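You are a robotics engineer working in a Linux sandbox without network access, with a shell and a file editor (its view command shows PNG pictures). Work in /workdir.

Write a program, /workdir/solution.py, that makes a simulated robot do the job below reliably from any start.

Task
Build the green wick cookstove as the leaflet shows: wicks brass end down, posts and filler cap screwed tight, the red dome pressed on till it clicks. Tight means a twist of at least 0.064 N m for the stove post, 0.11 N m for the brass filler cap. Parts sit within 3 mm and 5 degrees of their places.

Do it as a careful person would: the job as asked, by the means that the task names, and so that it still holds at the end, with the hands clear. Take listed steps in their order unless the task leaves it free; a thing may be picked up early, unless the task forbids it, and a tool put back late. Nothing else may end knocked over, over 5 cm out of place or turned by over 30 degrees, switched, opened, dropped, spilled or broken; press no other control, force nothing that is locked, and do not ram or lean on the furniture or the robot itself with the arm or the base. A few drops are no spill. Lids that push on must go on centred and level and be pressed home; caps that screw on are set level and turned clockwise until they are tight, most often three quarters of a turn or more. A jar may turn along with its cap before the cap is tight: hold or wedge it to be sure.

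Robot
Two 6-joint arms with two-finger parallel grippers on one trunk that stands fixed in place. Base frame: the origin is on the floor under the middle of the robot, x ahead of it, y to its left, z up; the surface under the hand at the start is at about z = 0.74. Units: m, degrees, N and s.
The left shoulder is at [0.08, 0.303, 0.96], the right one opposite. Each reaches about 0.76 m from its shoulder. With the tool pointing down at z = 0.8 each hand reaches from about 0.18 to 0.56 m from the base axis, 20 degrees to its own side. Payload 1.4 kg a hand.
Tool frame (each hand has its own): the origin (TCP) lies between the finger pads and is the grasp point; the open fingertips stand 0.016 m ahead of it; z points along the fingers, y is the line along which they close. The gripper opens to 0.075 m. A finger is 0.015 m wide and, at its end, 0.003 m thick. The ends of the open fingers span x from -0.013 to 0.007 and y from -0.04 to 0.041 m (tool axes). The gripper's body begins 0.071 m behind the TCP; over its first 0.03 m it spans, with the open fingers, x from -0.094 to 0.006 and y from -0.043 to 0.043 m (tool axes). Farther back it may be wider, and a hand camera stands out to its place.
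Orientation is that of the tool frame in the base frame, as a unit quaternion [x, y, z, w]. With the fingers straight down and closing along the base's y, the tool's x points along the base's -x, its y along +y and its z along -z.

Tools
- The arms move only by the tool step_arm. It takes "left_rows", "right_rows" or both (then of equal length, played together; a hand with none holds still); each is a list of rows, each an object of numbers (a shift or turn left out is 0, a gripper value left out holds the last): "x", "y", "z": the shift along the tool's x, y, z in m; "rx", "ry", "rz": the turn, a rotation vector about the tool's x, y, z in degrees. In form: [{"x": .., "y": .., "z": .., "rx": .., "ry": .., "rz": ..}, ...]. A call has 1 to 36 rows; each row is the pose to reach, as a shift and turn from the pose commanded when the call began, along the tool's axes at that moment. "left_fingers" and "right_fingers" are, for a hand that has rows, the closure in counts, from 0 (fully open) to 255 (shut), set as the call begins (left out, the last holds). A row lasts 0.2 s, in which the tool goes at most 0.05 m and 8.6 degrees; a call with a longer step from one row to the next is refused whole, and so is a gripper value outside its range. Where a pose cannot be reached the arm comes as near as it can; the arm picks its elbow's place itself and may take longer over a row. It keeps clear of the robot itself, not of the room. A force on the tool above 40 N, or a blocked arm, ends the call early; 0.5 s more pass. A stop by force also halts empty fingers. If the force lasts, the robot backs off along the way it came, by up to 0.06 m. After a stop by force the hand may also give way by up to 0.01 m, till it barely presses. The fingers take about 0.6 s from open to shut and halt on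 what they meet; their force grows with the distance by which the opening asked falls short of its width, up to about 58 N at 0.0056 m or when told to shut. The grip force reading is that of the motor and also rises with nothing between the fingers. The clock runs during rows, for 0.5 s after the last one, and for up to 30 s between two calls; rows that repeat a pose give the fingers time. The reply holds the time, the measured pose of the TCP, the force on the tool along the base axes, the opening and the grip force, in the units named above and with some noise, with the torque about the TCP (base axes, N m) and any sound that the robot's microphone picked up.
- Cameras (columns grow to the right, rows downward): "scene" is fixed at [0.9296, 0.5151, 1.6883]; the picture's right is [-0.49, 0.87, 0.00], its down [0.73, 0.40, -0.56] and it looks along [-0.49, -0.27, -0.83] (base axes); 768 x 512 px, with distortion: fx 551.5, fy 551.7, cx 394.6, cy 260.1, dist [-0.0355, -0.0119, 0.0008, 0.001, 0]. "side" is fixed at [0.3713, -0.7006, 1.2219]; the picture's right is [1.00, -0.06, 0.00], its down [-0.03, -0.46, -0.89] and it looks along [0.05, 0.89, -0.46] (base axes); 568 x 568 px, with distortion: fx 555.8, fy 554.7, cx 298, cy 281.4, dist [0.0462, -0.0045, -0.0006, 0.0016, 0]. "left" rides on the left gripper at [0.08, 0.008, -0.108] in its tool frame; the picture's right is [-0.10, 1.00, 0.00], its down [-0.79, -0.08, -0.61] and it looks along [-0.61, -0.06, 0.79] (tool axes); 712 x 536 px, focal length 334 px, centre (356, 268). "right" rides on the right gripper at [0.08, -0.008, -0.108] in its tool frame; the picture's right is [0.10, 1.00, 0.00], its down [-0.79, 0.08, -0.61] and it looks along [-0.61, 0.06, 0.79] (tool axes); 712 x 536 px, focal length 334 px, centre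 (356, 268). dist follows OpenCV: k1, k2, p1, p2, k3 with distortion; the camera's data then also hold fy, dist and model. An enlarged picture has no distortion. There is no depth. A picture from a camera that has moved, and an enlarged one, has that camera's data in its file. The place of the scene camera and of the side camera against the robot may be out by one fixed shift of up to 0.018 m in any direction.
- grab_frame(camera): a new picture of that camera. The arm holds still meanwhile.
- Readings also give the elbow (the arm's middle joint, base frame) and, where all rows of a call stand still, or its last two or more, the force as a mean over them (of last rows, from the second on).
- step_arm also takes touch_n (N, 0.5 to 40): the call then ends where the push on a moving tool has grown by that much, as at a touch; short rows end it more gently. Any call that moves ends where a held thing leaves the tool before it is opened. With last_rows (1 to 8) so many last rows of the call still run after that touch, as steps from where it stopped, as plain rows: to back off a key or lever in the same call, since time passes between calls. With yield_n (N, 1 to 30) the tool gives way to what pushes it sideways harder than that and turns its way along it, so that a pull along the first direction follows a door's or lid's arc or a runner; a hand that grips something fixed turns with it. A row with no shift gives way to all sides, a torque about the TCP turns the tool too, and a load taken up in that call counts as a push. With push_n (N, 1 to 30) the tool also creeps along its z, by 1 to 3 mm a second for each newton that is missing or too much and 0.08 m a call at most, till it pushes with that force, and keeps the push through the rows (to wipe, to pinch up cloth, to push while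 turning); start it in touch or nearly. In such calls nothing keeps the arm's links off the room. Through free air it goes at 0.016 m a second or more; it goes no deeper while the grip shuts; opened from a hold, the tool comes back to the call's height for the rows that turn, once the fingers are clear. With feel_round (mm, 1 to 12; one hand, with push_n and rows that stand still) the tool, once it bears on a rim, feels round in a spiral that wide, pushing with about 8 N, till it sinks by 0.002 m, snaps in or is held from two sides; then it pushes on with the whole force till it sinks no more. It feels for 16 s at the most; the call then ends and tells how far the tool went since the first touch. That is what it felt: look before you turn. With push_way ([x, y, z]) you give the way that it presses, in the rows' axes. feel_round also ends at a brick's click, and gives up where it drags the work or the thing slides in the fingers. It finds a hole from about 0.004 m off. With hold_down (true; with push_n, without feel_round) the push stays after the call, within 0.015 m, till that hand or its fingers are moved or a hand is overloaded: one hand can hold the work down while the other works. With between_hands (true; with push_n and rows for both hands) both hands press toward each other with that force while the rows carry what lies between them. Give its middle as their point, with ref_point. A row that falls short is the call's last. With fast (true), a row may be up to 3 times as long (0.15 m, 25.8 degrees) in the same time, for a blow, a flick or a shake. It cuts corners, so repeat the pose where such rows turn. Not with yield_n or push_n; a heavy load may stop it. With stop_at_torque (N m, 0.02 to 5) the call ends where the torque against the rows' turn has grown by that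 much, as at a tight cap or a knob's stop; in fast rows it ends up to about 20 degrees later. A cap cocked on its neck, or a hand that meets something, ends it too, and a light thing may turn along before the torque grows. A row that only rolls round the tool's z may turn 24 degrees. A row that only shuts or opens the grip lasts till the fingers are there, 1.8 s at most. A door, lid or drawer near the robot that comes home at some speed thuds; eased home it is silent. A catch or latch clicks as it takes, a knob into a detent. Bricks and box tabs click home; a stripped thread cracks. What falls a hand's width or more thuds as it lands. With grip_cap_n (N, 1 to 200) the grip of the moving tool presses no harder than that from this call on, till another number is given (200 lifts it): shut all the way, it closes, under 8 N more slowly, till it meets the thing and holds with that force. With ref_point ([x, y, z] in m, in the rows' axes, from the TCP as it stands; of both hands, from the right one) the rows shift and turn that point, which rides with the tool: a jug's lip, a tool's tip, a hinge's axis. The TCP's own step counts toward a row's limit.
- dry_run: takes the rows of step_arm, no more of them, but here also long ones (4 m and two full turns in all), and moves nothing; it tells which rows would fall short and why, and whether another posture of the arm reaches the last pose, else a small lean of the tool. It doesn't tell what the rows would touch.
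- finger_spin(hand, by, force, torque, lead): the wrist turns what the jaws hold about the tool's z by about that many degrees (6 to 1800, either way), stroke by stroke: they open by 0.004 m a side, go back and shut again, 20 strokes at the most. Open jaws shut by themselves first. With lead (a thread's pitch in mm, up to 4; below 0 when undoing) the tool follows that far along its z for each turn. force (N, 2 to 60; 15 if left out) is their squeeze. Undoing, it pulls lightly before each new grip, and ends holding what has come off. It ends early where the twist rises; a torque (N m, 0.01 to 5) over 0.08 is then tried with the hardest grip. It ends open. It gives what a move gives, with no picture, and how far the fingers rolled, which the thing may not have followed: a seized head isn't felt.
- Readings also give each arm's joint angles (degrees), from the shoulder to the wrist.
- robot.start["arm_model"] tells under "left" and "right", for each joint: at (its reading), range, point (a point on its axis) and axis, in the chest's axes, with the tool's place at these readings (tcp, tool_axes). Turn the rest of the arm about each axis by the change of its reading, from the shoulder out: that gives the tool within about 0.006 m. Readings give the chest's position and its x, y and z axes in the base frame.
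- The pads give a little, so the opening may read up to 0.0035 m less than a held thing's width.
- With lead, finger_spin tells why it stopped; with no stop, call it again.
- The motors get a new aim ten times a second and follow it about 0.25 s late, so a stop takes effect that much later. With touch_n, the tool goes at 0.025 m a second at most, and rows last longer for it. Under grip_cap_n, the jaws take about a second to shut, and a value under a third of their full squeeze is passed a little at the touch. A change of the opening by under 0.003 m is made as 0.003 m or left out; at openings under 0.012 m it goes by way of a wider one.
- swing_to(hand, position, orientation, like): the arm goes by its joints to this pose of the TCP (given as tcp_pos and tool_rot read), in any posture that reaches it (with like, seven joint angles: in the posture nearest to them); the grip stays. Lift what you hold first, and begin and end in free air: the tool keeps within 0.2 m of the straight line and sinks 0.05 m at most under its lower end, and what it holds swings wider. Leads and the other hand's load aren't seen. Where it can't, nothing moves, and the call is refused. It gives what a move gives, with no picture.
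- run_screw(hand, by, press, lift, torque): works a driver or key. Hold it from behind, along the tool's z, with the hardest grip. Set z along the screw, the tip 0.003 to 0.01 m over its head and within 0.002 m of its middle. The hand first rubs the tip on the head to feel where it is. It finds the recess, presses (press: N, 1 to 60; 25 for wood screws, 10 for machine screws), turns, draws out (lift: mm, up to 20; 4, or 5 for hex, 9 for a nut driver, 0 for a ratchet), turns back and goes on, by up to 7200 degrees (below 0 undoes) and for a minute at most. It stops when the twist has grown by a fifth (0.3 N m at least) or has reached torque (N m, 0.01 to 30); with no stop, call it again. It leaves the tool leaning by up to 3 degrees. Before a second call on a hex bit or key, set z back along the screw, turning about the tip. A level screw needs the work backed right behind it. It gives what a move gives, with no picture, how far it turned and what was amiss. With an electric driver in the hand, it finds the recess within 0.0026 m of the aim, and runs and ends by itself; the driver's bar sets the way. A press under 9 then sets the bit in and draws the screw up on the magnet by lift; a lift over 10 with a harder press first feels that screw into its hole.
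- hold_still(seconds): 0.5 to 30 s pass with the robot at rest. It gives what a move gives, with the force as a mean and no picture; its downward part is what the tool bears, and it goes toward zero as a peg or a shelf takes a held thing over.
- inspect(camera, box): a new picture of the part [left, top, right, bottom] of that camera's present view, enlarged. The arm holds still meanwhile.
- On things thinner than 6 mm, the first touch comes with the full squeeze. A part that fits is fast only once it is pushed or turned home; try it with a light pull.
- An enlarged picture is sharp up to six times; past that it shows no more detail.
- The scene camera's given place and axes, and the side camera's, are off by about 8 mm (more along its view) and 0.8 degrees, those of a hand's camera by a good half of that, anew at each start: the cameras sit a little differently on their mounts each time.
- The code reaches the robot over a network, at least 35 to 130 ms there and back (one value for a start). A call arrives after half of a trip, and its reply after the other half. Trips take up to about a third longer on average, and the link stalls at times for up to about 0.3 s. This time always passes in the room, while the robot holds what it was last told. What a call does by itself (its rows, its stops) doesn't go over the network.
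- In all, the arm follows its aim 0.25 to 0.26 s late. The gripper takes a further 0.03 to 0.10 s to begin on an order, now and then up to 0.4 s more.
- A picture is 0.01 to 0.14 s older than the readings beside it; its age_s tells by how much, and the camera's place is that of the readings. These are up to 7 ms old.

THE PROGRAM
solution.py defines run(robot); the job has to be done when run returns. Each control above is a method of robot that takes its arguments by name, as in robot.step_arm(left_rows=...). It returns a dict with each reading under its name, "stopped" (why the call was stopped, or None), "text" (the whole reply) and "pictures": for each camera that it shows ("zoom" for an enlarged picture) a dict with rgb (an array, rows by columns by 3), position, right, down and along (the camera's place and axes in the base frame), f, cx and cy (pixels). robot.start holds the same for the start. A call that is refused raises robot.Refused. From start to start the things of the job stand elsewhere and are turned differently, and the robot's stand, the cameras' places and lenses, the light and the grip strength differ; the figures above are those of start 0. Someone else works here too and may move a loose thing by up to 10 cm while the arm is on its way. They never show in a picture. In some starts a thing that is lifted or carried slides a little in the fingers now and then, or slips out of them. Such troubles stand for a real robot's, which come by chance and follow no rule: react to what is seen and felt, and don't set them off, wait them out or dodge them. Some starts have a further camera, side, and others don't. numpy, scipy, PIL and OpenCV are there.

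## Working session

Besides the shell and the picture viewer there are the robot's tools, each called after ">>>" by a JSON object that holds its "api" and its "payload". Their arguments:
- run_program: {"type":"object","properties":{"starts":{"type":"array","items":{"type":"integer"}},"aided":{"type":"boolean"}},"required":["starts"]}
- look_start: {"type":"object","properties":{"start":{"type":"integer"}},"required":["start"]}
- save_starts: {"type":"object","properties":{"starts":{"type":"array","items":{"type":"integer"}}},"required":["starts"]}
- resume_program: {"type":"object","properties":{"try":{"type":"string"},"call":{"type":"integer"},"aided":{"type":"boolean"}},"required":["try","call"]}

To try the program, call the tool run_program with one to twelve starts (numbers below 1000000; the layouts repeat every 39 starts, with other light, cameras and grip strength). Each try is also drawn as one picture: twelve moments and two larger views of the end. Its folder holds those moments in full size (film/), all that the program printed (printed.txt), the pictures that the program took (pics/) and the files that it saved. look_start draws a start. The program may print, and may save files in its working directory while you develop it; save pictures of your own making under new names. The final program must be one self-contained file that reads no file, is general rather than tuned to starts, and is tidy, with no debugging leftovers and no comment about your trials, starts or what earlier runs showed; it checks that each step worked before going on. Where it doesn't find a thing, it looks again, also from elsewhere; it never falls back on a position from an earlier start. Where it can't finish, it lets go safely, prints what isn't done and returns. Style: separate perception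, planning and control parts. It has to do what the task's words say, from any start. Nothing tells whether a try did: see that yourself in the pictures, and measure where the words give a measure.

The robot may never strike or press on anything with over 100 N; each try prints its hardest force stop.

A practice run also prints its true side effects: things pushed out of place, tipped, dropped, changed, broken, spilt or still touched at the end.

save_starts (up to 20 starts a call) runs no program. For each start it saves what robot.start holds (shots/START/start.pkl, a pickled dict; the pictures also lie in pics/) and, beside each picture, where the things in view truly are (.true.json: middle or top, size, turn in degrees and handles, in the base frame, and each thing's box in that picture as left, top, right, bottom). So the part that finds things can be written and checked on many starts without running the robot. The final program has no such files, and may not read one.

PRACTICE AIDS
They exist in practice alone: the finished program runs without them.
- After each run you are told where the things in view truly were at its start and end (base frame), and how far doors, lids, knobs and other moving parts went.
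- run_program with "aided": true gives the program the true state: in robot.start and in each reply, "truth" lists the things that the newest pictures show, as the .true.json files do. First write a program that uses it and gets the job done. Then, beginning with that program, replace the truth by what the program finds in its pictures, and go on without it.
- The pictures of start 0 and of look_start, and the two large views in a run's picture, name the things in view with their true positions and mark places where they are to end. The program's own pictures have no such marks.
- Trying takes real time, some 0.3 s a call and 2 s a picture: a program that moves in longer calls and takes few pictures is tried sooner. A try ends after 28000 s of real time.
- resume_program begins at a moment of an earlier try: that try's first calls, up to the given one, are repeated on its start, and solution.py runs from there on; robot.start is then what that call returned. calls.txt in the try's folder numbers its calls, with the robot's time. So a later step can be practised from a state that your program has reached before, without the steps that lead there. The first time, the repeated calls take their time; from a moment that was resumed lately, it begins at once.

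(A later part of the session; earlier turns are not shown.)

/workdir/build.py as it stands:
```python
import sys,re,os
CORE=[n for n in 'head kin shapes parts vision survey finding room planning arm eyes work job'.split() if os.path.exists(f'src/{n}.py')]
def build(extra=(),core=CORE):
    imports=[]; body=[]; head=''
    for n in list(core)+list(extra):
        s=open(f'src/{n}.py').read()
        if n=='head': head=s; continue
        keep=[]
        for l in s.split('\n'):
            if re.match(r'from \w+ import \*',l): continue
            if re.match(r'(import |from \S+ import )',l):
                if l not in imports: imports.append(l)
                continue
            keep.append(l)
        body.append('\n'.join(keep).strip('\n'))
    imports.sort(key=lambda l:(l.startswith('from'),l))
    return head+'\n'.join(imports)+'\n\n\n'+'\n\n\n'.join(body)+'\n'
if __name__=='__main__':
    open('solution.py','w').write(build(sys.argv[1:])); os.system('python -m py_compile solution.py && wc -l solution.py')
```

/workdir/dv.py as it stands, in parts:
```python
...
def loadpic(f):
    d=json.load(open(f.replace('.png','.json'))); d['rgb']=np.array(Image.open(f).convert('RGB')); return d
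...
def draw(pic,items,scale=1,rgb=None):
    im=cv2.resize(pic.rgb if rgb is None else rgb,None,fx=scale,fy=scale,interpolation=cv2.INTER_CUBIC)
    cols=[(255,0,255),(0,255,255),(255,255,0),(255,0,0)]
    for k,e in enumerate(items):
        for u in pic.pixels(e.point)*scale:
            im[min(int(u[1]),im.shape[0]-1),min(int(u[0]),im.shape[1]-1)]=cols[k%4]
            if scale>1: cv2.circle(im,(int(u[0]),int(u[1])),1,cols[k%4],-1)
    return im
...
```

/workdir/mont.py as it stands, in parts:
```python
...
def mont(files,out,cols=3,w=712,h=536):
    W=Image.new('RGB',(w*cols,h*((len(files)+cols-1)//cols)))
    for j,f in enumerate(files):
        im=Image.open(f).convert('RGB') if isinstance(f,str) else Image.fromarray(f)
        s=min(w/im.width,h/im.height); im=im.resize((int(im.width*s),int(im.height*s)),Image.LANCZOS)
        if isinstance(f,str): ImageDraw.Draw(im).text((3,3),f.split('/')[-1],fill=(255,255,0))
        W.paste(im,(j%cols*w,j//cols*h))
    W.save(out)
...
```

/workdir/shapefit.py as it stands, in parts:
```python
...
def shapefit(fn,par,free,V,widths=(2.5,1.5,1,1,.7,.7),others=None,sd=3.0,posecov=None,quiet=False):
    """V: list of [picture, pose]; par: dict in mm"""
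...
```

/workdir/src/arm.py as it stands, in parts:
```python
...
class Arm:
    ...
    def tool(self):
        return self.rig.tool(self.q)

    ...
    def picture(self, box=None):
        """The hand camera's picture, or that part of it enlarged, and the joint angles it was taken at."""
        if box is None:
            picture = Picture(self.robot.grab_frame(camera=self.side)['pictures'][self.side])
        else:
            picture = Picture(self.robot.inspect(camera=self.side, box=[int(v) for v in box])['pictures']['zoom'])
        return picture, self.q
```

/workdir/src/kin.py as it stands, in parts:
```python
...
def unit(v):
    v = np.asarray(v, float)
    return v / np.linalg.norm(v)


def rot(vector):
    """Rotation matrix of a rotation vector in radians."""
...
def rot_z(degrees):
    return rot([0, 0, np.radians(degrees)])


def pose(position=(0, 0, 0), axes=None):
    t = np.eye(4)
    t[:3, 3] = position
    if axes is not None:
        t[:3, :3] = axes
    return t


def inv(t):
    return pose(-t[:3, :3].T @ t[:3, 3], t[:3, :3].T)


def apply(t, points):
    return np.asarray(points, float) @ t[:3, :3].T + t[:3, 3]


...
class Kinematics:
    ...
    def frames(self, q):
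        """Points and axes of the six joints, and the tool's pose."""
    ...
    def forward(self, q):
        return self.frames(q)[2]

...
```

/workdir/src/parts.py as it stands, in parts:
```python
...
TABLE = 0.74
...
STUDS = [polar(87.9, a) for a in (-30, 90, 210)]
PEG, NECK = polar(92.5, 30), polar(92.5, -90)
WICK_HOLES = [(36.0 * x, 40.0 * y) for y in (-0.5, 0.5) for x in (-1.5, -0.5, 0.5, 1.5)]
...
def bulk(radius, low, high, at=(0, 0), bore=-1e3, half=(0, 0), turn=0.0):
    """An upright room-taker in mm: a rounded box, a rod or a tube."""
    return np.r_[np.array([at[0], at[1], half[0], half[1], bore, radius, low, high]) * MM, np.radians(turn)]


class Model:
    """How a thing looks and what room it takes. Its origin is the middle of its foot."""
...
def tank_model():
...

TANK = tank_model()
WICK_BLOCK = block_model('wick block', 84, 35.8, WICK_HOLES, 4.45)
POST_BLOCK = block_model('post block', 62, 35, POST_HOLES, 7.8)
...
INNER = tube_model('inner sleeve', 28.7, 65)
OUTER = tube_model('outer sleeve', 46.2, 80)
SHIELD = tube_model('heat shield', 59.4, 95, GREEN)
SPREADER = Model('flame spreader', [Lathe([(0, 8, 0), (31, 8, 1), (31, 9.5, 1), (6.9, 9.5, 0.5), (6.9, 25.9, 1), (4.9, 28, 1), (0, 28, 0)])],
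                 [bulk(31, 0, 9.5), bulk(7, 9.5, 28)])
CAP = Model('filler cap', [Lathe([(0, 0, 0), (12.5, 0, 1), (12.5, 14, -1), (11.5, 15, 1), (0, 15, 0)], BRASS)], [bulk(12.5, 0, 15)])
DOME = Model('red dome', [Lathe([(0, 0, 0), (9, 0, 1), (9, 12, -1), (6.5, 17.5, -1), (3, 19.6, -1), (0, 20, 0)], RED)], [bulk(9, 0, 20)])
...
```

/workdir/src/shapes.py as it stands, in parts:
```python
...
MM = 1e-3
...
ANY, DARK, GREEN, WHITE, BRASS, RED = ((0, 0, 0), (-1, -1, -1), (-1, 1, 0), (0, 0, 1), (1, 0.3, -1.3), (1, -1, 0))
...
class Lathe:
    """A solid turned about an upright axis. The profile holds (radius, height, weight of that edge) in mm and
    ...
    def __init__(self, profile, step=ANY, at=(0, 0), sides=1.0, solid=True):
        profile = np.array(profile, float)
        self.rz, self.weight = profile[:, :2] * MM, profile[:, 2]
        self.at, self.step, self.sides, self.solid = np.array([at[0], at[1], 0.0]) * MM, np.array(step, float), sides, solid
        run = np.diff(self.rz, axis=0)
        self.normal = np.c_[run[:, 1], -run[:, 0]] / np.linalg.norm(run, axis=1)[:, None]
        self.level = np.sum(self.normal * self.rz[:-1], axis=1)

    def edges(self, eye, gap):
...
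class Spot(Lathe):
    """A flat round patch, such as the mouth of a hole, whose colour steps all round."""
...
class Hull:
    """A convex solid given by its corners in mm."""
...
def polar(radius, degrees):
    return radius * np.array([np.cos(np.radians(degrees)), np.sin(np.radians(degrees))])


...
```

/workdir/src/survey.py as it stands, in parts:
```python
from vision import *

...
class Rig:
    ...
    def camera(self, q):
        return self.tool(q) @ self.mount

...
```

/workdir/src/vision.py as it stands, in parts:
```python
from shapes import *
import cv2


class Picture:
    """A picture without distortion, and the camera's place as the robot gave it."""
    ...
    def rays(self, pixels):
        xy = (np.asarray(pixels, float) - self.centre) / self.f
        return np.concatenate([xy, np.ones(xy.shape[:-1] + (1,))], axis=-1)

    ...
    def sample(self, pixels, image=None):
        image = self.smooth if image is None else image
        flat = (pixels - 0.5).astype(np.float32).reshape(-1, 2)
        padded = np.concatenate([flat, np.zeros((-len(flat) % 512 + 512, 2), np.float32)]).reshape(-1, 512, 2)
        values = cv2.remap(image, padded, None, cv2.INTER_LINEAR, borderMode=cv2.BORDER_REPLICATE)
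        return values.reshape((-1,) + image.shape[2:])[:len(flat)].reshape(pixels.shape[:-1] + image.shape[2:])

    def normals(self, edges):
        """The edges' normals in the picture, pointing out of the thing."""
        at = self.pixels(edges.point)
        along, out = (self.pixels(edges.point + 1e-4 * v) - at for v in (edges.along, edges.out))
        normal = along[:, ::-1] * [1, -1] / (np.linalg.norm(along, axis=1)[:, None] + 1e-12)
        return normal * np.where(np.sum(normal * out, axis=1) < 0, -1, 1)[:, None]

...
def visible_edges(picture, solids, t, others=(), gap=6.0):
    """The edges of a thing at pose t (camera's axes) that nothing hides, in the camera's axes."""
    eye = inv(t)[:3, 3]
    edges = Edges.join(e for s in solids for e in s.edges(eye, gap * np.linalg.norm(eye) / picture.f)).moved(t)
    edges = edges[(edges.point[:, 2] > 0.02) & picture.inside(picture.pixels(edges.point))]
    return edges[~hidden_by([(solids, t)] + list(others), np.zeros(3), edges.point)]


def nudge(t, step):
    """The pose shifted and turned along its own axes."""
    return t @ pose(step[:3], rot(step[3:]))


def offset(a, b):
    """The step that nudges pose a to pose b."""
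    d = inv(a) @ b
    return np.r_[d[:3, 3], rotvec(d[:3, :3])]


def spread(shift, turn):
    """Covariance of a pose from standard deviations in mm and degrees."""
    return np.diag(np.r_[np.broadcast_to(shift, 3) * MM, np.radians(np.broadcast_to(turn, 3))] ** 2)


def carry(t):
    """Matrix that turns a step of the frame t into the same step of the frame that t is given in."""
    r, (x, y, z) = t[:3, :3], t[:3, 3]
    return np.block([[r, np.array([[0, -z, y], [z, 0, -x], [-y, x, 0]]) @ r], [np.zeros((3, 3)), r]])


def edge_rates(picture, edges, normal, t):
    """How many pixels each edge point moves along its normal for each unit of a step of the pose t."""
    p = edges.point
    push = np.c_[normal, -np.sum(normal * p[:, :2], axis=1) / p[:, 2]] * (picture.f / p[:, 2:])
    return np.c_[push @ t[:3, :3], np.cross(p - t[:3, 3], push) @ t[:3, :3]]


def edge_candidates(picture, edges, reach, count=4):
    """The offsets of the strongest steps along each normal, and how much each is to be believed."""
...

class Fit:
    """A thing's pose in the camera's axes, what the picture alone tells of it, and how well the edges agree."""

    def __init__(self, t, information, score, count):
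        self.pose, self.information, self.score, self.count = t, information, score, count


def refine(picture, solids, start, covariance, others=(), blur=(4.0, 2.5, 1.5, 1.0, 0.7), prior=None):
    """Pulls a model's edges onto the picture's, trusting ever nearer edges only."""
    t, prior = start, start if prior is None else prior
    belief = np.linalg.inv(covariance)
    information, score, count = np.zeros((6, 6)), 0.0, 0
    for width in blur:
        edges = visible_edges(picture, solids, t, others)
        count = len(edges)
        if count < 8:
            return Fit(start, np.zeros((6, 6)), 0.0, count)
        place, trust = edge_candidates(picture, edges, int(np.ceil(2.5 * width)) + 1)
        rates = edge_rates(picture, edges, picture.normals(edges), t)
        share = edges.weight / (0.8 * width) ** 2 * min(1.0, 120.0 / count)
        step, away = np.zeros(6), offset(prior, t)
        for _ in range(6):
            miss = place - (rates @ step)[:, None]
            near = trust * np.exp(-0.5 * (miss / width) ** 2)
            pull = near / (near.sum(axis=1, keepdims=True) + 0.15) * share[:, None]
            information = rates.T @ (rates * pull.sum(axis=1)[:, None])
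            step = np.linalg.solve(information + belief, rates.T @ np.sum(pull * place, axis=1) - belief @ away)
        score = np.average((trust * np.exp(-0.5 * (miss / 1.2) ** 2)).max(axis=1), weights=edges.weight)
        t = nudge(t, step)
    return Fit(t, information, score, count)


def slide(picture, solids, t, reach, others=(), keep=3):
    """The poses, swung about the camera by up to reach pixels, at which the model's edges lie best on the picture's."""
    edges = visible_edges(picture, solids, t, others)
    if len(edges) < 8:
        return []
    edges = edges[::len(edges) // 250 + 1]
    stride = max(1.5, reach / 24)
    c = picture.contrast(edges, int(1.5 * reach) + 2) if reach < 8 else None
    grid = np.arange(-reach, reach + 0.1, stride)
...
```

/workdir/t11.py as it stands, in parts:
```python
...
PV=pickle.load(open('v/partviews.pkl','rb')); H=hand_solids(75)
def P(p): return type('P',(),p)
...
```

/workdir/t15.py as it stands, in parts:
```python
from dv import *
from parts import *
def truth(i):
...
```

View /workdir/v/a.png

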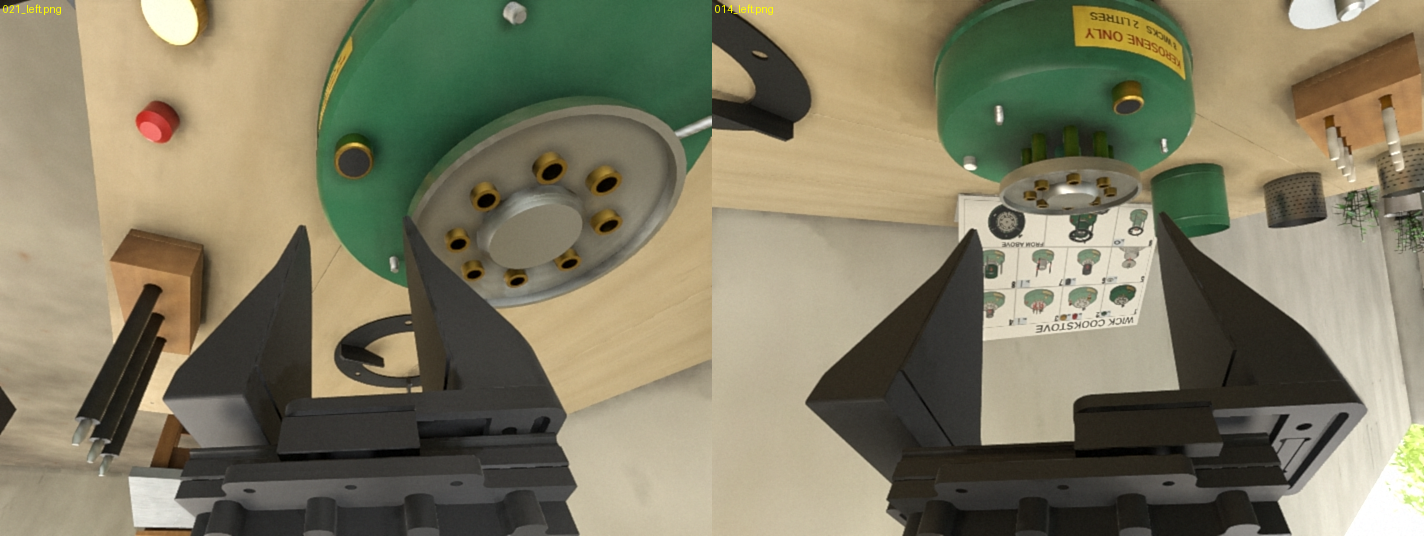

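```bash
cd /workdir; cat > src/finding.py <<'E'
from survey import *
from parts import *

CELL = 2 * MM


def ramp(value, low, high):
    return np.clip((value - low) / (high - low), 0, 1)


def circle(radius, count=48):
    """Points round a circle (mm), each with the direction of its normal (degrees)."""
    return [(*polar(radius, a), a) for a in np.arange(count) * 360 / count]


def rectangle(length, width):
    return ([(x, side * width / 2, 90) for x in np.linspace(-0.45, 0.45, 14) * length for side in (-1, 1)]
            + [(side * length / 2, y, 0) for y in np.linspace(-0.4, 0.4, 8) * width for side in (-1, 1)])


# Colours go by brightness, redness and blueness against the table's, all as logarithms.
COLOURS = {'green': lambda l, r, b: ramp(-r, 0.2, 0.4),
           'red': lambda l, r, b: ramp(r, 0.35, 0.6) * ramp(b, -0.1, 0.05),
           'brass': lambda l, r, b: ramp(-b, 0.1, 0.4) * ramp(r, -0.25, -0.1),
           'wood': lambda l, r, b: ramp(r, 0.07, 0.17) * ramp(-b, -0.1, 0.0),
           'black': lambda l, r, b: ramp(-l, 0.4, 0.8) * ramp(r, -0.4, -0.25),
           'steel': lambda l, r, b: ramp(b, 0.03, 0.15) * ramp(r, -0.35, -0.22) * ramp(l, -0.8, -0.5),
           'dull': lambda l, r, b: ramp(-l, 0.0, 0.35) * ramp(r, -0.3, -0.15) * ramp(-b, -0.25, -0.15),
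           'table': lambda l, r, b: ramp(-np.hypot(r, b), -0.16, -0.08) * ramp(-abs(l), -0.7, -0.4)}


class Mark:
    """What gives a thing away from above: a level outline at some height (mm), its colour inside and the table round it."""

    def __init__(self, height, outline, colour, inside, around, turns=(0,)):
        self.height, self.colour, self.turns = height * MM, colour, turns
        self.outline, self.inside, self.around = (np.array(points, float) for points in (outline, inside, around))


MARKS = {TANK: Mark(52, circle(111), 'green', circle(100), circle(135)),
         SHIELD: Mark(95, circle(59.4), 'green', circle(55), circle(72)),
         OUTER: Mark(80, circle(46.2), 'dull', circle(41), circle(58)),
         INNER: Mark(65, circle(28.7), 'dull', circle(24), circle(40)),
         SPREADER: Mark(9.5, circle(31), 'steel', circle(23), circle(40)),
         CAP: Mark(13, circle(12.5, 24), 'brass', circle(9, 12), circle(24, 24)),
         DOME: Mark(10, circle(9, 24), 'red', circle(4, 8), circle(22, 24)),
         RING: Mark(3, circle(105) + circle(63, 32), 'black', circle(75) + circle(97), circle(118) + circle(40)),
         WICK_BLOCK: Mark(35.8, rectangle(150, 84), 'wood', rectangle(134, 68), rectangle(180, 114), range(0, 180, 4)),
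         POST_BLOCK: Mark(35, rectangle(150, 62), 'wood', rectangle(134, 46), rectangle(180, 92), range(0, 180, 4))}


class View:
    """A picture with the camera's pose in the base frame and the bodies, in the camera's axes, that ride in front of it."""

    def __init__(self, picture, camera, screens=()):
        self.picture, self.camera, self.screens = picture, camera, list(screens)
        self.mask = np.ones(picture.rgb.shape[:2], np.float32)
        for solids, t in self.screens:
            for corners in (apply(t, s.corners) for s in solids if isinstance(s, Hull)):
                cv2.fillConvexPoly(self.mask, cv2.convexHull(np.clip(picture.pixels(corners), -3e4, 3e4).astype(np.int32)), 0.0)

    def look_down(self, xs, ys, height):
        """The picture laid onto a level plane, and where it shows that plane."""
        x, y = np.meshgrid(xs, ys)
        points = apply(inv(self.camera), np.stack([x, y, np.full_like(x, TABLE + height)], axis=-1))
        pixels = self.picture.pixels(points)
        seen = self.picture.inside(pixels) * (points[..., 2] > 0.03) * self.picture.sample(pixels, self.mask)
        return self.picture.sample(pixels), seen.astype(np.float32)

    @cached_property
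    def table_colour(self):
        image, seen = self.look_down(np.arange(0.3, 0.85, 0.005), np.arange(-0.45, 0.7, 0.005), 0)
        logs = np.log(image[seen > 0.5] + 8)
        hue = np.c_[logs[:, 0] - logs[:, 1], logs[:, 2] - logs[:, 1]]
        weight = (hue[:, 0] > -0.05) * (hue[:, 0] < 0.35) * (hue[:, 1] < -0.12) * ramp(logs[:, 1], 4.0, 4.5) + 1e-6
        middle = np.array([0.12, -0.3])
        for width in (0.15, 0.08, 0.05, 0.04):
            near = weight * np.exp(-0.5 * np.sum((hue - middle) ** 2, axis=1) / width ** 2) + 1e-12
            middle = near @ hue / near.sum()
        return near @ logs / near.sum()

    def colour(self, name, rgb):
        logs = np.log(rgb + 8) - self.table_colour
        return COLOURS[name](logs.mean(axis=-1), logs[..., 0] - logs[..., 1], logs[..., 2] - logs[..., 1]).astype(np.float32)


def propose(view, mark, low, high, keep=5):
    """The likeliest places (likeness, pose) of a thing standing on the table between the corners low and high."""
    pad = int(np.abs(mark.around[:, :2]).max() * 1.45 * MM / CELL)
    xs, ys = (np.arange(a - pad * CELL, b + pad * CELL, CELL) for a, b in zip(low, high))
    image, seen = view.look_down(xs, ys, mark.height)
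    logs = np.log(image + 12)
    slope_x, slope_y = (cv2.Sobel(logs, cv2.CV_32F, *order, scale=1 / 8) for order in ((1, 0), (0, 1)))
    steps = []
    for a in np.radians(np.arange(0, 180, 15)):
        across, along = (np.linalg.norm(u * slope_x + v * slope_y, axis=2) for u, v in ((np.cos(a), np.sin(a)), (-np.sin(a), np.cos(a))))
        size = np.maximum(across - along, 0).astype(np.float32)
        steps.append(cv2.dilate(size / (size + 0.06) * seen, np.ones((3, 3))) + 0.25 * (1 - seen))
    inside, around = (view.colour(name, image) * seen + 0.3 * (1 - seen) for name in (mark.colour, 'table'))

    def gather(points, turn, layer):
        cells = np.round(points[:, :2] @ rot_z(turn)[:2, :2].T * MM / CELL).astype(int) + pad
        return sum(layer(normal + turn)[j:j + len(ys) - 2 * pad, i:i + len(xs) - 2 * pad] for (i, j), normal in zip(cells, points[:, 2])) / len(points)

    best, best_turn = 0, 0
    for turn in mark.turns:
        likeness = (gather(mark.outline, turn, lambda a: steps[round(a / 15) % 12]) * (0.15 + gather(mark.inside, turn, lambda a: inside))
                    * (0.15 + np.minimum(gather(mark.around, turn, lambda a: around), 0.55)))
        best, best_turn = np.maximum(best, likeness), np.where(likeness > best, turn, best_turn)
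    peaks = np.argwhere(best == cv2.dilate(best, np.ones((13, 13))))
    peaks = peaks[np.argsort(-best[tuple(peaks.T)])[:keep]]
    return [(best[j, i], pose([xs[i + pad], ys[j + pad], TABLE], rot_z(best_turn[j, i]))) for j, i in peaks]
E
sed -i 's/^from parts import \*/from parts import *\nfrom functools import cached_property/' src/finding.py
python - <<'E'
s=open('/workdir/src/parts.py').read()
s=s.replace('''TANK = tank_model()''','''def ring_model():
    solids = [Lathe([(63, 0, 0.5), (105, 0, 0.5), (105, 3, 1), (63, 3, 1), (63, 0, 0.5)], DARK)]
    solids += [Spot(4.5, 3, (1, 1, 1), at) for at in STUDS]
    fin = [(38, 3), (100, 3), (100, 22), (97, 25), (78, 25), (38, 12)]
    solids += [Hull([rot_z(a) @ [r, y, z] for r, z in fin for y in (-2, 2)], DARK) for a in FINS]
    return Model('pot ring', solids, [bulk(105, 0, 3, bore=63)] + [bulk(2, 3, 25, polar(69, a), half=(29, 0), turn=a) for a in FINS])


TANK = tank_model()
RING = ring_model()''').replace("PEG, NECK =","FINS = (30, 150, 270)\nPEG, NECK =")
open('/workdir/src/parts.py','w').write(s)
E
cat > t16.py <<'E'
from t15 import *
from finding import *
import time
cams=pickle.load(open('v/scenecams.pkl','rb')); R={}
names=dict(tank=TANK,inner=INNER,outer=OUTER,shield=SHIELD,spreader=SPREADER,ring=RING,wicks=WICK_BLOCK,postb=POST_BLOCK,cap=CAP,dome=DOME)
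for i in range(39):
    st=pickle.load(open(f'shots/{i}/start.pkl','rb')); p=Picture(st['pictures']['scene']); o=truth(i); v=View(p,cams[i]); t0=time.time(); s=''; R[i]={}
    for k,m in names.items():
        c=propose(v,MARKS[m],(.2,-.55),(.9,.85)); R[i][k]=c
        T=o.get(k,o['posts'][0] if k=='postb' else None)
        rank='?' if T is None else next((j for j,(l,t) in enumerate(c) if np.linalg.norm((t-T)[:2,3])<(.06 if k=='postb' else .015)),'X')
        s+=' %s%s %.2f/%.2f'%(k[:2],'' if rank in(0,'?') else '#%s'%rank,c[0][0],c[1][0])
    print(i,s,round(time.time()-t0,1))
pickle.dump(R,open('v/props.pkl','wb'))
E
python t16.py
```

```text
0  ta#X 0.27/0.12 in#X 0.73/0.50 ou 0.69/0.57 sh 0.38/0.14 sp 0.69/0.45 ri 0.19/0.11 wi 0.42/0.41 po#3 0.55/0.50 ca 0.38/0.34 do 0.61/0.15 3.6
1  ta 0.41/0.35 in 0.66/0.40 ou 0.62/0.45 sh 0.63/0.31 sp 0.30/0.28 ri 0.65/0.15 wi#3 0.40/0.40 po#1 0.49/0.47 ca 0.35/0.22 do 0.63/0.09 3.5
2  ta 0.52/0.33 in 0.68/0.51 ou 0.69/0.54 sh 0.60/0.38 sp 0.64/0.36 ri 0.64/0.14 wi#1 0.45/0.43 po#2 0.48/0.48 ca 0.64/0.24 do 0.66/0.14 3.5
3  ta 0.38/0.38 in 0.68/0.41 ou 0.70/0.48 sh 0.57/0.28 sp 0.65/0.37 ri 0.39/0.13 wi#1 0.50/0.49 po 0.54/0.44 ca 0.61/0.36 do 0.66/0.10 3.4
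4  ta#X 0.29/0.14 in 0.73/0.54 ou 0.70/0.53 sh 0.37/0.25 sp 0.67/0.34 ri 0.17/0.11 wi#1 0.42/0.41 po 0.43/0.42 ca 0.32/0.27 do 0.47/0.15 3.3
5  ta 0.29/0.29 in 0.72/0.55 ou 0.66/0.45 sh 0.55/0.34 sp 0.55/0.32 ri#X 0.25/0.22 wi 0.48/0.47 po#1 0.47/0.43 ca 0.66/0.64 do 0.61/0.12 3.3
6  ta 0.37/0.30 in 0.75/0.58 ou 0.72/0.52 sh 0.46/0.32 sp 0.67/0.40 ri 0.46/0.21 wi#1 0.36/0.36 po#1 0.41/0.39 ca 0.62/0.29 do 0.60/0.10 3.4
7  ta 0.52/0.16 in 0.65/0.45 ou 0.64/0.49 sh 0.55/0.34 sp 0.50/0.28 ri 0.71/0.12 wi#1 0.45/0.42 po#2 0.53/0.50 ca 0.67/0.25 do 0.67/0.16 3.4
8  ta 0.43/0.30 in 0.71/0.58 ou 0.70/0.49 sh 0.62/0.33 sp 0.62/0.34 ri 0.59/0.14 wi 0.44/0.43 po#2 0.49/0.45 ca 0.65/0.65 do 0.10/0.10 3.4
9  ta 0.48/0.36 in 0.63/0.56 ou 0.68/0.51 sh 0.55/0.35 sp 0.64/0.30 ri 0.68/0.16 wi 0.49/0.21 po#2 0.48/0.48 ca 0.62/0.17 do 0.65/0.13 3.3
10  ta#1 0.33/0.31 in 0.71/0.57 ou 0.68/0.46 sh 0.67/0.34 sp 0.46/0.30 ri#X 0.21/0.16 wi 0.44/0.41 po#1 0.47/0.46 ca 0.67/0.63 do 0.66/0.11 3.3
11  ta#1 0.33/0.29 in 0.68/0.54 ou 0.65/0.49 sh 0.59/0.34 sp 0.48/0.35 ri 0.32/0.18 wi#1 0.45/0.43 po 0.45/0.42 ca 0.63/0.62 do 0.67/0.11 3.2
12  ta 0.54/0.18 in 0.71/0.53 ou 0.69/0.50 sh 0.55/0.36 sp 0.66/0.35 ri 0.69/0.16 wi#2 0.38/0.36 po 0.52/0.46 ca 0.50/0.26 do 0.67/0.15 3.1
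13  ta 0.47/0.14 in 0.65/0.40 ou 0.65/0.47 sh 0.58/0.33 sp 0.54/0.27 ri 0.68/0.08 wi 0.41/0.40 po#2 0.44/0.41 ca 0.62/0.24 do 0.66/0.11 3.1
14  ta 0.43/0.33 in 0.71/0.53 ou 0.69/0.54 sh 0.60/0.35 sp 0.54/0.35 ri 0.66/0.17 wi#1 0.47/0.45 po 0.41/0.41 ca 0.62/0.59 do 0.62/0.10 3.1
15  ta#1 0.23/0.18 in 0.68/0.48 ou 0.68/0.48 sh#1 0.40/0.36 sp 0.42/0.40 ri#X 0.14/0.14 wi 0.48/0.35 po 0.48/0.46 ca 0.30/0.26 do 0.65/0.12 3.1
16  ta 0.47/0.17 in 0.67/0.42 ou 0.65/0.44 sh 0.60/0.31 sp 0.66/0.29 ri 0.70/0.11 wi#1 0.37/0.36 po#2 0.46/0.41 ca 0.60/0.27 do 0.66/0.09 3.0
17  ta#X 0.25/0.23 in#X 0.61/0.44 ou#X 0.66/0.49 sh#X 0.54/0.36 sp#X 0.37/0.36 ri#X 0.16/0.16 wi#X 0.42/0.25 po#X 0.40/0.39 ca 0.63/0.24 do 0.58/0.08 3.0
18  ta 0.35/0.33 in 0.70/0.58 ou 0.71/0.47 sh 0.52/0.31 sp 0.34/0.32 ri 0.30/0.23 wi#1 0.42/0.39 po 0.45/0.41 ca 0.70/0.66 do 0.67/0.13 3.1
19  ta 0.43/0.32 in 0.70/0.58 ou 0.69/0.60 sh 0.38/0.31 sp 0.69/0.38 ri 0.37/0.13 wi#1 0.44/0.43 po 0.49/0.45 ca 0.37/0.31 do 0.57/0.10 3.0
20  ta 0.45/0.41 in 0.61/0.44 ou 0.71/0.38 sh 0.49/0.35 sp 0.55/0.37 ri 0.66/0.12 wi 0.45/0.42 po#3 0.44/0.42 ca 0.63/0.19 do 0.64/0.13 3.0
21  ta 0.51/0.18 in 0.69/0.54 ou 0.67/0.47 sh 0.62/0.32 sp 0.49/0.30 ri 0.72/0.12 wi#X 0.47/0.36 po 0.44/0.44 ca 0.69/0.27 do 0.67/0.15 3.0
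22  ta 0.54/0.17 in 0.68/0.45 ou 0.68/0.47 sh 0.59/0.34 sp 0.57/0.28 ri 0.71/0.14 wi#X 0.46/0.44 po#1 0.50/0.49 ca 0.64/0.24 do 0.68/0.10 3.0
23  ta 0.28/0.22 in 0.73/0.51 ou 0.70/0.59 sh 0.46/0.26 sp 0.65/0.39 ri 0.16/0.10 wi#2 0.39/0.39 po 0.44/0.44 ca 0.50/0.30 do 0.63/0.12 2.9
24  ta 0.52/0.36 in 0.73/0.42 ou 0.68/0.45 sh 0.58/0.35 sp 0.54/0.29 ri 0.68/0.13 wi 0.36/0.25 po 0.45/0.42 ca 0.65/0.19 do 0.43/0.09 2.9
25  ta 0.47/0.21 in 0.73/0.53 ou 0.69/0.49 sh 0.44/0.35 sp 0.66/0.37 ri 0.66/0.13 wi#1 0.41/0.41 po#2 0.44/0.40 ca 0.63/0.15 do 0.57/0.10 2.9
26  ta 0.45/0.33 in 0.75/0.55 ou 0.70/0.49 sh 0.61/0.33 sp 0.67/0.36 ri 0.67/0.12 wi 0.38/0.38 po#2 0.44/0.43 ca 0.63/0.59 do 0.65/0.09 2.8
27  ta 0.44/0.36 in 0.66/0.40 ou 0.66/0.35 sh 0.54/0.34 sp 0.65/0.38 ri 0.58/0.19 wi 0.47/0.42 po#2 0.48/0.44 ca 0.55/0.18 do 0.52/0.09 2.9
28  ta#1 0.33/0.29 in 0.71/0.55 ou 0.68/0.49 sh 0.58/0.35 sp 0.44/0.36 ri 0.29/0.21 wi 0.47/0.47 po#3 0.51/0.50 ca 0.69/0.37 do 0.67/0.11 2.9
29  ta 0.35/0.30 in 0.65/0.54 ou 0.70/0.47 sh 0.54/0.32 sp 0.39/0.36 ri 0.49/0.21 wi#1 0.38/0.37 po 0.41/0.40 ca 0.64/0.63 do 0.11/0.11 3.0
30  ta 0.32/0.30 in 0.68/0.56 ou 0.69/0.50 sh 0.53/0.34 sp 0.50/0.34 ri 0.35/0.20 wi#X 0.49/0.47 po#1 0.49/0.45 ca 0.61/0.32 do 0.60/0.14 2.9
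31  ta 0.49/0.39 in 0.70/0.53 ou 0.67/0.51 sh 0.54/0.32 sp 0.61/0.42 ri 0.67/0.13 wi#X 0.42/0.24 po#1 0.46/0.45 ca 0.66/0.21 do 0.67/0.10 3.0
32  ta 0.44/0.32 in 0.73/0.58 ou 0.69/0.50 sh 0.60/0.35 sp 0.64/0.30 ri 0.65/0.15 wi 0.43/0.26 po#2 0.42/0.37 ca 0.58/0.18 do 0.59/0.09 2.9
33  ta 0.35/0.27 in 0.75/0.53 ou 0.63/0.53 sh 0.50/0.23 sp 0.67/0.33 ri 0.61/0.15 wi#X 0.48/0.47 po 0.44/0.44 ca 0.62/0.22 do 0.58/0.10 3.0
34  ta 0.48/0.33 in 0.71/0.51 ou 0.64/0.50 sh 0.60/0.36 sp#X 0.32/0.31 ri 0.64/0.18 wi#X 0.46/0.22 po#X 0.41/0.25 ca 0.64/0.60 do 0.64/0.10 3.0
35  ta 0.50/0.35 in 0.75/0.52 ou 0.69/0.48 sh 0.45/0.35 sp 0.70/0.33 ri 0.66/0.16 wi#1 0.49/0.47 po#4 0.50/0.47 ca 0.60/0.16 do 0.65/0.10 3.0
36  ta 0.33/0.31 in 0.75/0.55 ou 0.69/0.45 sh 0.53/0.28 sp 0.67/0.43 ri 0.35/0.13 wi 0.47/0.41 po 0.48/0.45 ca 0.65/0.22 do 0.61/0.10 3.0
37  ta 0.46/0.36 in 0.71/0.43 ou 0.70/0.48 sh 0.70/0.27 sp 0.69/0.35 ri 0.36/0.14 wi#2 0.48/0.47 po#1 0.46/0.42 ca 0.61/0.57 do 0.61/0.09 2.9
38  ta 0.47/0.37 in 0.74/0.43 ou 0.71/0.48 sh 0.51/0.36 sp 0.62/0.36 ri 0.66/0.11 wi 0.46/0.46 po#2 0.49/0.46 ca 0.57/0.25 do 0.62/0.09 2.9
```

```bash
cd /workdir; cat > t17.py <<'E'
from t15 import *
from finding import *
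cams=pickle.load(open('v/scenecams.pkl','rb')); R=pickle.load(open('v/props.pkl','rb')); ims=[]
for i in (0,17,34,15,10):
    st=pickle.load(open(f'shots/{i}/start.pkl','rb')); p=Picture(st['pictures']['scene']); o=truth(i); v=View(p,cams[i])
    print(i,np.exp(v.table_colour),(cams[i]-p.given)[:3,3]); im,_=v.look_down(np.arange(.2,.9,.002),np.arange(-.5,.8,.002),.035); im=im.astype(np.uint8).copy()
    px=lambda t:(int((t[0,3]-.2)/.002),int((t[1,3]+.5)/.002))
    for k,c in R[i].items():
        cv2.putText(im,k[:2],px(c[0][1]),0,.5,(255,0,255),1)
        if k in o: cv2.circle(im,px(o[k]),3,(0,255,255),-1)
    ims.append(im)
mont(ims,'v/a.png',5,350,650)
E
python t17.py
```

```text
0 [177.3104 165.4862 130.9023] [-0. -0. -0.]
17 [169.1612 151.2909 124.9858] [-0.  0.  0.]
34 [185.2637 160.7052 120.9167] [0. 0. 0.]
15 [166.7461 136.8545  97.3998] [0. 0. 0.]
10 [167.6986 149.6309 114.5793] [-0.  0.  0.]
```

View /workdir/v/a.png

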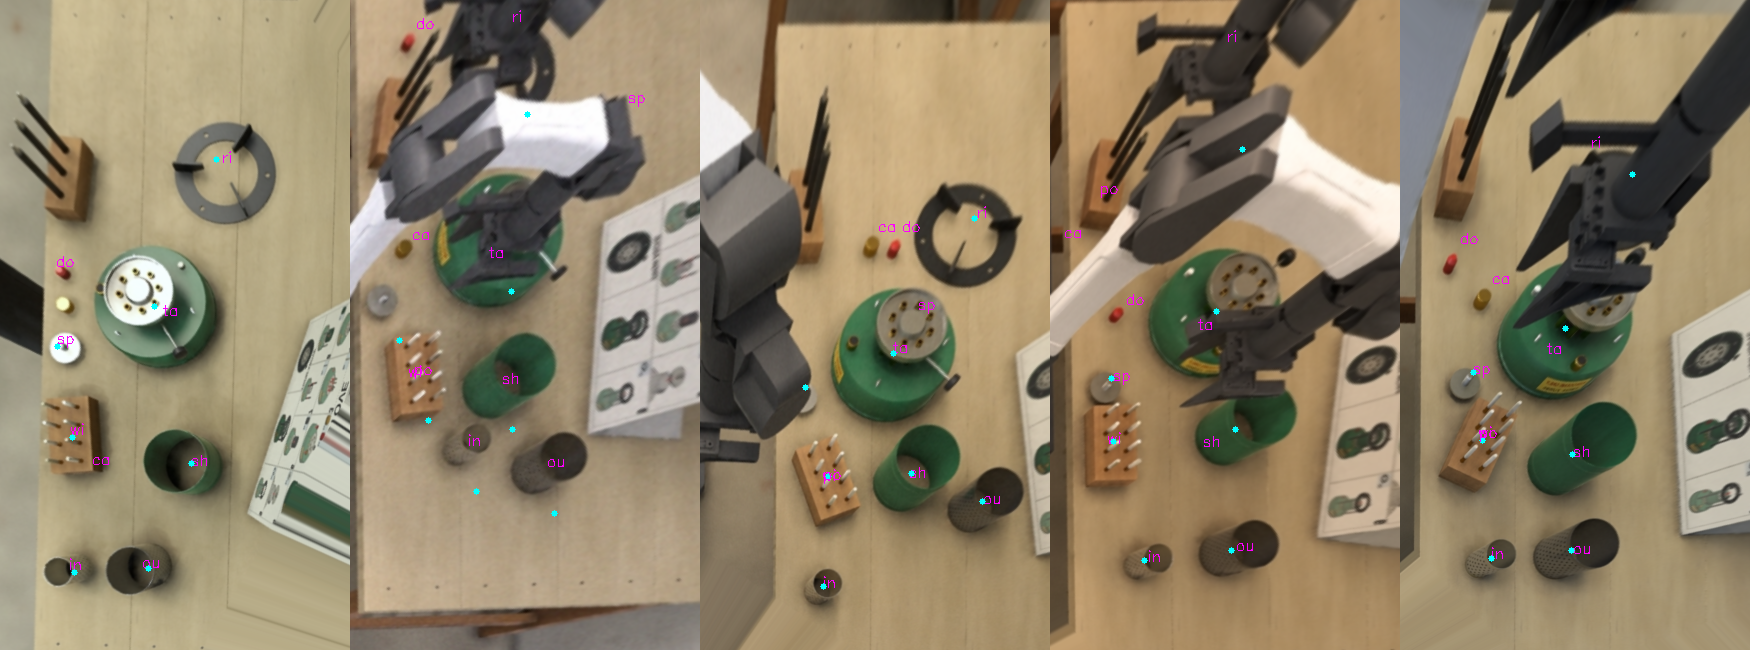

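```bash
cd /workdir; git init -q 2>/dev/null; mv src/survey.py src/old_survey.py; cat > src/belief.py <<'E'
from vision import *


class Frame:
    """A pose that rides on a parent frame, or stands in the base frame."""

    def __init__(self, local, parent=None):
        self.local, self.parent, self.slot = local, parent, None

    @property
    def pose(self):
        return self.local if self.parent is None else self.parent.pose @ self.local

    def twists(self, size):
        """How the frame moves in the base frame with each of the unknowns."""
        twists = np.zeros((6, size)) if self.parent is None else self.parent.twists(size)
        twists[:, self.slot] += carry(self.pose)
        return twists

    def correct(self, step):
        self.local = nudge(self.local, step)


class Thing(Frame):
    def __init__(self, model, local, parent=None):
        super().__init__(local, parent)
        self.model = model


class Tool:
    """An arm's tool frame. The joints read wrong by a lasting error and by one that changes as they turn (degrees)."""
    LASTING = np.array([0.6, 0.6, 0.6, 2.5, 2.5, 2.5])
    PASSING = np.array([0.08, 0.12, 0.15, 0.2, 0.15, 0.15])
    MEMORY = np.array([0.5, 25.0, 30.0, 30.0, 10.0, 10.0])

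    def __init__(self, kin, q):
        self.kin, self.q, self.lasting, self.passing, self.slot = kin, q, np.zeros(6), np.zeros(6), None

    @property
    def error(self):
        return self.lasting + self.passing

    @property
    def pose(self):
        return self.kin.forward(self.q + self.error)

    def twists(self, size):
        points, axes, _ = self.kin.frames(self.q + self.error)
        twists = np.zeros((6, size))
        twists[:, self.slot] = np.tile(np.radians(np.c_[np.cross(points, axes), axes].T), 2)
        return twists

    def correct(self, step):
        self.lasting, self.passing = self.lasting + step[:6], self.passing + step[6:]


class Belief:
    """A Kalman filter over the arms' errors, the cameras' mounts and the poses of all things, standing or held."""

    def __init__(self):
        self.frames, self.covariance = [], np.zeros((0, 0))

    def enrol(self, frame, covariance):
        size = len(self.covariance)
        frame.slot = slice(size, size + len(covariance))
        self.frames.append(frame)
        self.covariance = block_diag(self.covariance, covariance)
        return frame

    def rates(self, frame, against):
        """How the frame's pose against another frame (None: the base) changes with the unknowns, in its own axes."""
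        size = len(self.covariance)
        return carry(inv(frame.pose)) @ (frame.twists(size) - (0 if against is None else against.twists(size)))

    def relative(self, frame, against):
        """The frame's pose in the axes of another, and its covariance."""
        rates = self.rates(frame, against)
        return inv(against.pose) @ frame.pose, rates @ self.covariance @ rates.T

    def sight(self, camera, frame, fit, floor):
        """Takes in a picture's fit, trusting it no further than the covariance floor."""
        temper = np.linalg.inv(np.eye(6) + fit.information @ floor)
        information, pull = temper @ fit.information, temper @ fit.pull
        total = np.zeros(len(self.covariance))
        for _ in range(3):
            rates = self.rates(frame, camera)
            miss = offset(fit.pose, inv(camera.pose) @ frame.pose) - rates @ total
            gain = self.covariance @ rates.T @ np.linalg.inv(np.eye(6) + information @ rates @ self.covariance @ rates.T)
            step = gain @ (pull - information @ miss) - total
            total += step
            for f in self.frames:
                f.correct(step[f.slot])
        self.covariance -= gain @ information @ rates @ self.covariance
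        self.covariance = (self.covariance + self.covariance.T) / 2

    def moved(self, tool, q):
        """The arm's joints have turned to these readings."""
        kept = np.exp(-np.abs(q - tool.q) / tool.MEMORY)
        slot = slice(tool.slot.start + 6, tool.slot.stop)
        self.covariance[slot] *= kept[:, None]
        self.covariance[:, slot] *= kept
        self.covariance[slot, slot] += np.diag(tool.PASSING ** 2 * (1 - kept ** 2))
        tool.q, tool.passing = q, tool.passing * kept

    def loosen(self, frame, covariance):
        """The frame may have moved by that much."""
        self.covariance[frame.slot, frame.slot] += covariance

    def attach(self, frame, parent):
        """The frame stays where it is and rides on that parent from now on."""
        rates = self.rates(frame, parent)
        self.covariance[frame.slot] = rates @ self.covariance
        self.covariance[:, frame.slot] = self.covariance @ rates.T
        frame.local, frame.parent = frame.pose if parent is None else inv(parent.pose) @ frame.pose, parent

    def reset(self, frame, local, parent, covariance):
        """Forgets all that was known of the frame."""
        self.covariance[frame.slot] = 0
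        self.covariance[:, frame.slot] = 0
        self.loosen(frame, covariance)
        frame.local, frame.parent = local, parent
E
sed -i 's/^from vision import \*/from vision import *\nfrom scipy.linalg import block_diag/' src/belief.py
python - <<'E'
s=open('/workdir/src/vision.py').read()
a=s.index('class Fit:')
s=s[:a]+'''class Fit:
    """A thing's pose in the camera's axes, what the picture alone tells of it, and how well the edges agree (0 to 1)."""

    def __init__(self, t, information=np.zeros((6, 6)), pull=np.zeros(6), score=0.0, count=0):
        self.pose, self.information, self.pull, self.score, self.count = t, information, pull, score, count


def refine(picture, solids, start, covariance, others=(), blur=(4.0, 2.5, 1.5, 1.0, 0.7), prior=None):
    """Pulls a model's edges onto the picture's, trusting ever nearer edges only. All outlines may show a little too wide."""
    t, prior = start, start if prior is None else prior
    widening = 0.2 + 0.05 * MM * picture.f / np.linalg.norm(start[:3, 3])
    belief = block_diag(np.linalg.inv(covariance), widening ** -2)
    for width in blur:
        edges = visible_edges(picture, solids, t, others)
        if len(edges) < 8:
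            return Fit(start)
        place, trust = edge_candidates(picture, edges, int(np.ceil(2.5 * width)) + 1)
        rates = np.c_[edge_rates(picture, edges, picture.normals(edges), t), np.ones(len(edges))]
        share = edges.weight / (0.8 * width) ** 2 * min(1.0, 120.0 / len(edges))
        step, away = np.zeros(7), np.r_[offset(prior, t), 0]
        for _ in range(6):
            miss = place - (rates @ step)[:, None]
            near = trust * np.exp(-0.5 * (miss / width) ** 2)
            weight = near / (near.sum(axis=1, keepdims=True) + 0.15) * share[:, None]
            normal = rates.T @ (rates * weight.sum(axis=1)[:, None])
            step = np.linalg.solve(normal + belief, rates.T @ np.sum(weight * place, axis=1) - belief @ away)
        t = nudge(t, step[:6])
    score = np.average((trust * np.exp(-0.5 * (miss / 1.2) ** 2)).max(axis=1), weights=edges.weight)
    information = normal[:6, :6] - np.outer(normal[6, :6], normal[6, :6]) / (normal[6, 6] + belief[6, 6])
    return Fit(t, information, (belief @ (away + step))[:6], score, len(edges))


def step_size(picture, spots, normal, step, stride, image=None):
    """How clearly (0 to 1) the picture steps across these spots."""
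    inward = picture.sample(spots - stride * normal, image) - picture.sample(spots + stride * normal, image)
    grey = inward.mean(axis=-1, keepdims=True)
    size = np.sqrt(np.sum(grey ** 2 + 4 * (inward - grey) ** 2, axis=-1) / 3)
    size *= np.where(np.sum(inward * step, axis=-1) < 0, 0.2, 1.0) * picture.inside(spots)
    return size / (size + 15)


def slide(picture, edges, t, reach, keep=2):
    """The poses, swung about the camera by up to reach pixels, at which the model's edges lie best on the picture's."""
    edges = edges[::len(edges) // 250 + 1]
    stride = max(1.5, reach / 24)
    grid = np.arange(-reach, reach + 0.1, stride)
    shifts = np.stack(np.meshgrid(grid, grid), axis=-1)
    at = picture.pixels(edges.point)
    soft = cv2.GaussianBlur(picture.smooth, (0, 0), 0.7 * stride)
    total = (step_size(picture, at + shifts[:, :, None], picture.normals(edges), edges.step, stride, soft) @ edges.weight).astype(np.float32)
    peaks = np.argwhere(total == cv2.dilate(total, np.ones((5, 5))))
    peaks = peaks[np.argsort(-total[tuple(peaks.T)])[:keep]]
    middle = at.mean(axis=0)
    return [pose(axes=rot(np.cross(unit(picture.rays(middle)), unit(picture.rays(middle + shifts[tuple(p)]))))) @ t for p in peaks]


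def match(picture, solids, t, covariance, others=()):
    """The best fit of a model that is expected at pose t, give or take the covariance."""
    edges = visible_edges(picture, solids, t, others)
    if len(edges) < 8:
        return Fit(t)
    rates = edge_rates(picture, edges, picture.normals(edges), t)
    doubt = np.percentile(np.sqrt(np.sum(rates @ covariance * rates, axis=1)), 80)
    starts = [t] if doubt < 1.5 else slide(picture, edges, t, min(3 * doubt + 3, 140))
    widest = np.clip(doubt / 2, 2.5, 9.0)
    blur = np.geomspace(widest, 0.7, int(np.log(widest / 0.7) / 0.42) + 1)
    return max((refine(picture, solids, start, 2 * covariance, others, blur, t) for start in starts), key=lambda fit: fit.score)


def best_turns(picture, details, t, turns, others=()):
    """The turns of a thing about its axis, best first, by how well its details lie on the picture's edges."""
    def clarity(turn):
        edges = visible_edges(picture, details, t @ pose(axes=rot_z(turn)), others, gap=3.0)
        return np.sum(edges.weight * (step_size(picture, picture.pixels(edges.point), picture.normals(edges), edges.step, 1.8) - 0.3))
    return sorted(turns, key=clarity, reverse=True)
'''
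s=s.replace('import cv2\n','import cv2\nfrom scipy.linalg import block_diag\n')
open('/workdir/src/vision.py','w').write(s)
s=open('/workdir/src/shapes.py').read()
s=s.replace('''        self.level = np.sum(self.normal * self.rz[:-1], axis=1)
''','''        self.level = np.sum(self.normal * self.rz[:-1], axis=1)
''')
open('/workdir/src/shapes.py','w').write(s)
E
sed -i 's/from survey import/from belief import/' src/finding.py src/arm.py; sed -i 's/vision survey finding/vision belief finding/' build.py
cat > t18.py <<'E'
from t11 import *
from parts import *
def ring(p):
    p=P(p); s=[Lathe([(p.ri,0,.5),(p.r,0,.5),(p.r,p.t,1),(p.ri,p.t,1),(p.ri,0,.5)],DARK)]+[Spot(p.hole,p.t,(1,1,1),at) for at in STUDS]
    fin=[(p.f0,p.t),(p.f1,p.t),(p.f1,p.z1),(p.f2,25),(p.f3,25),(p.f0,p.z0)]
    return s+[Hull([rot_z(a)@[r,y,z] for r,z in fin for y in(-p.w,p.w)],DARK) for a in FINS]
def knob(p):
    p=P(p); n=12
    return [Hull([rot_z(p.a)@[r,p.k*np.cos(a),p.z+p.k*np.sin(a)] for r in(p.r0,p.r1) for a in np.arange(n)*2*np.pi/n],DARK),
            Hull([rot_z(p.a)@[r,p.rod*np.cos(a),p.z+p.rod*np.sin(a)] for r in(45,p.r0) for a in np.arange(6)*2*np.pi/6],WHITE)]
if __name__=='__main__':
    from t15 import truth
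    par=dict(ri=63,r=105,t=3,hole=4.5,f0=38,f1=100,z1=22,f2=97,f3=78,z0=12,w=2); V=[]; S=ring(par)
    def add(p,t,oth,cov):
        f=match(p,S[:1],t,cov,oth)
        if f.score<.6 or f.count<60: return
        a=best_turns(p,S[1:],f.pose,range(0,120,2),oth)[0]; f=match(p,S,f.pose@pose(axes=rot_z(a)),spread(2,[.3,.3,2]),oth); V.append([p,f.pose,oth]); return a
    for fn,C,M in PV['black pot ring']+PV['stove post']:
        print(add(Picture(loadpic(fn)),inv(C)@pose([.633,-.182,.74],rot_z(-89)),[(H,inv(M))],spread(8,.5)),end=' ')
    for i in (1,2,7,9,12,13,16,21,22,25,31):
        p=Picture(pickle.load(open(f'shots/{i}/start.pkl','rb'))['pictures']['scene']); print(add(p,inv(p.given)@truth(i)['ring'],[],spread(15,1)),end=' ')
    par=shapefit(ring,par,list(par),V,widths=(4,3,2,1.5,1,.7,.7),posecov=spread(5,.5))
    ims=[draw(v[0],[visible_edges(v[0],ring(par),v[1],v[2],gap=3)],1) for v in V if v[0].f>700][:3]
    kp=dict(a=135,k=12,z=74,r0=128,r1=140,rod=2.5); V=[]
    _,out=pickle.load(open('v/survey2.pkl','rb'))
    for o in out:
        p=Picture(loadpic(o['file'])); oth=[(H,inv(o['M'])),(TANK.solids[:3],o['pose'])]
        if len(visible_edges(p,knob(kp),o['pose'],oth,gap=4))>35: V.append([p,o['pose'],oth])
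    print(len(V)); kp=shapefit(knob,kp,list(kp),V[::2],widths=(6,4,3,2,1.5,1,.7),posecov=spread(.05,.01))
    for v in V[::len(V)//3+1]:
        u=v[0].pixels(apply(v[1],np.r_[polar(125,135),75]*MM)).astype(int); im=draw(v[0],[visible_edges(v[0],knob(kp),v[1],v[2],gap=2)],3); ims.append(im[max(0,u[1]*3-150):u[1]*3+150,max(0,u[0]*3-200):u[0]*3+200])
    mont(ims,'v/a.png',3,560,420)
E
python t18.py
```

```text
118 None 2 None 0 None 0 118 0 None 0 None 0 0 0 118 0 0 0 0 0 0 0 score 0.861 {'ri': (66.49, 0.09), 'r': (103.87, 0.12), 't': (0.65, 0.11), 'hole': (3.69, 0.1), 'f0': (39.48, 0.27), 'f1': (102.2, 0.28), 'z1': (17.82, 1.76), 'f2': (93.78, 2.41), 'f3': (84.99, 0.85), 'z0': (21.74, 0.4), 'w': (0.47, 0.09)}
57
score 0.669 {'a': (135.04, 0.02), 'k': (13.44, 0.04), 'z': (74.58, 0.03), 'r0': (120.93, 0.07), 'r1': (130.76, 0.05), 'rod': (1.04, 0.02)}
```

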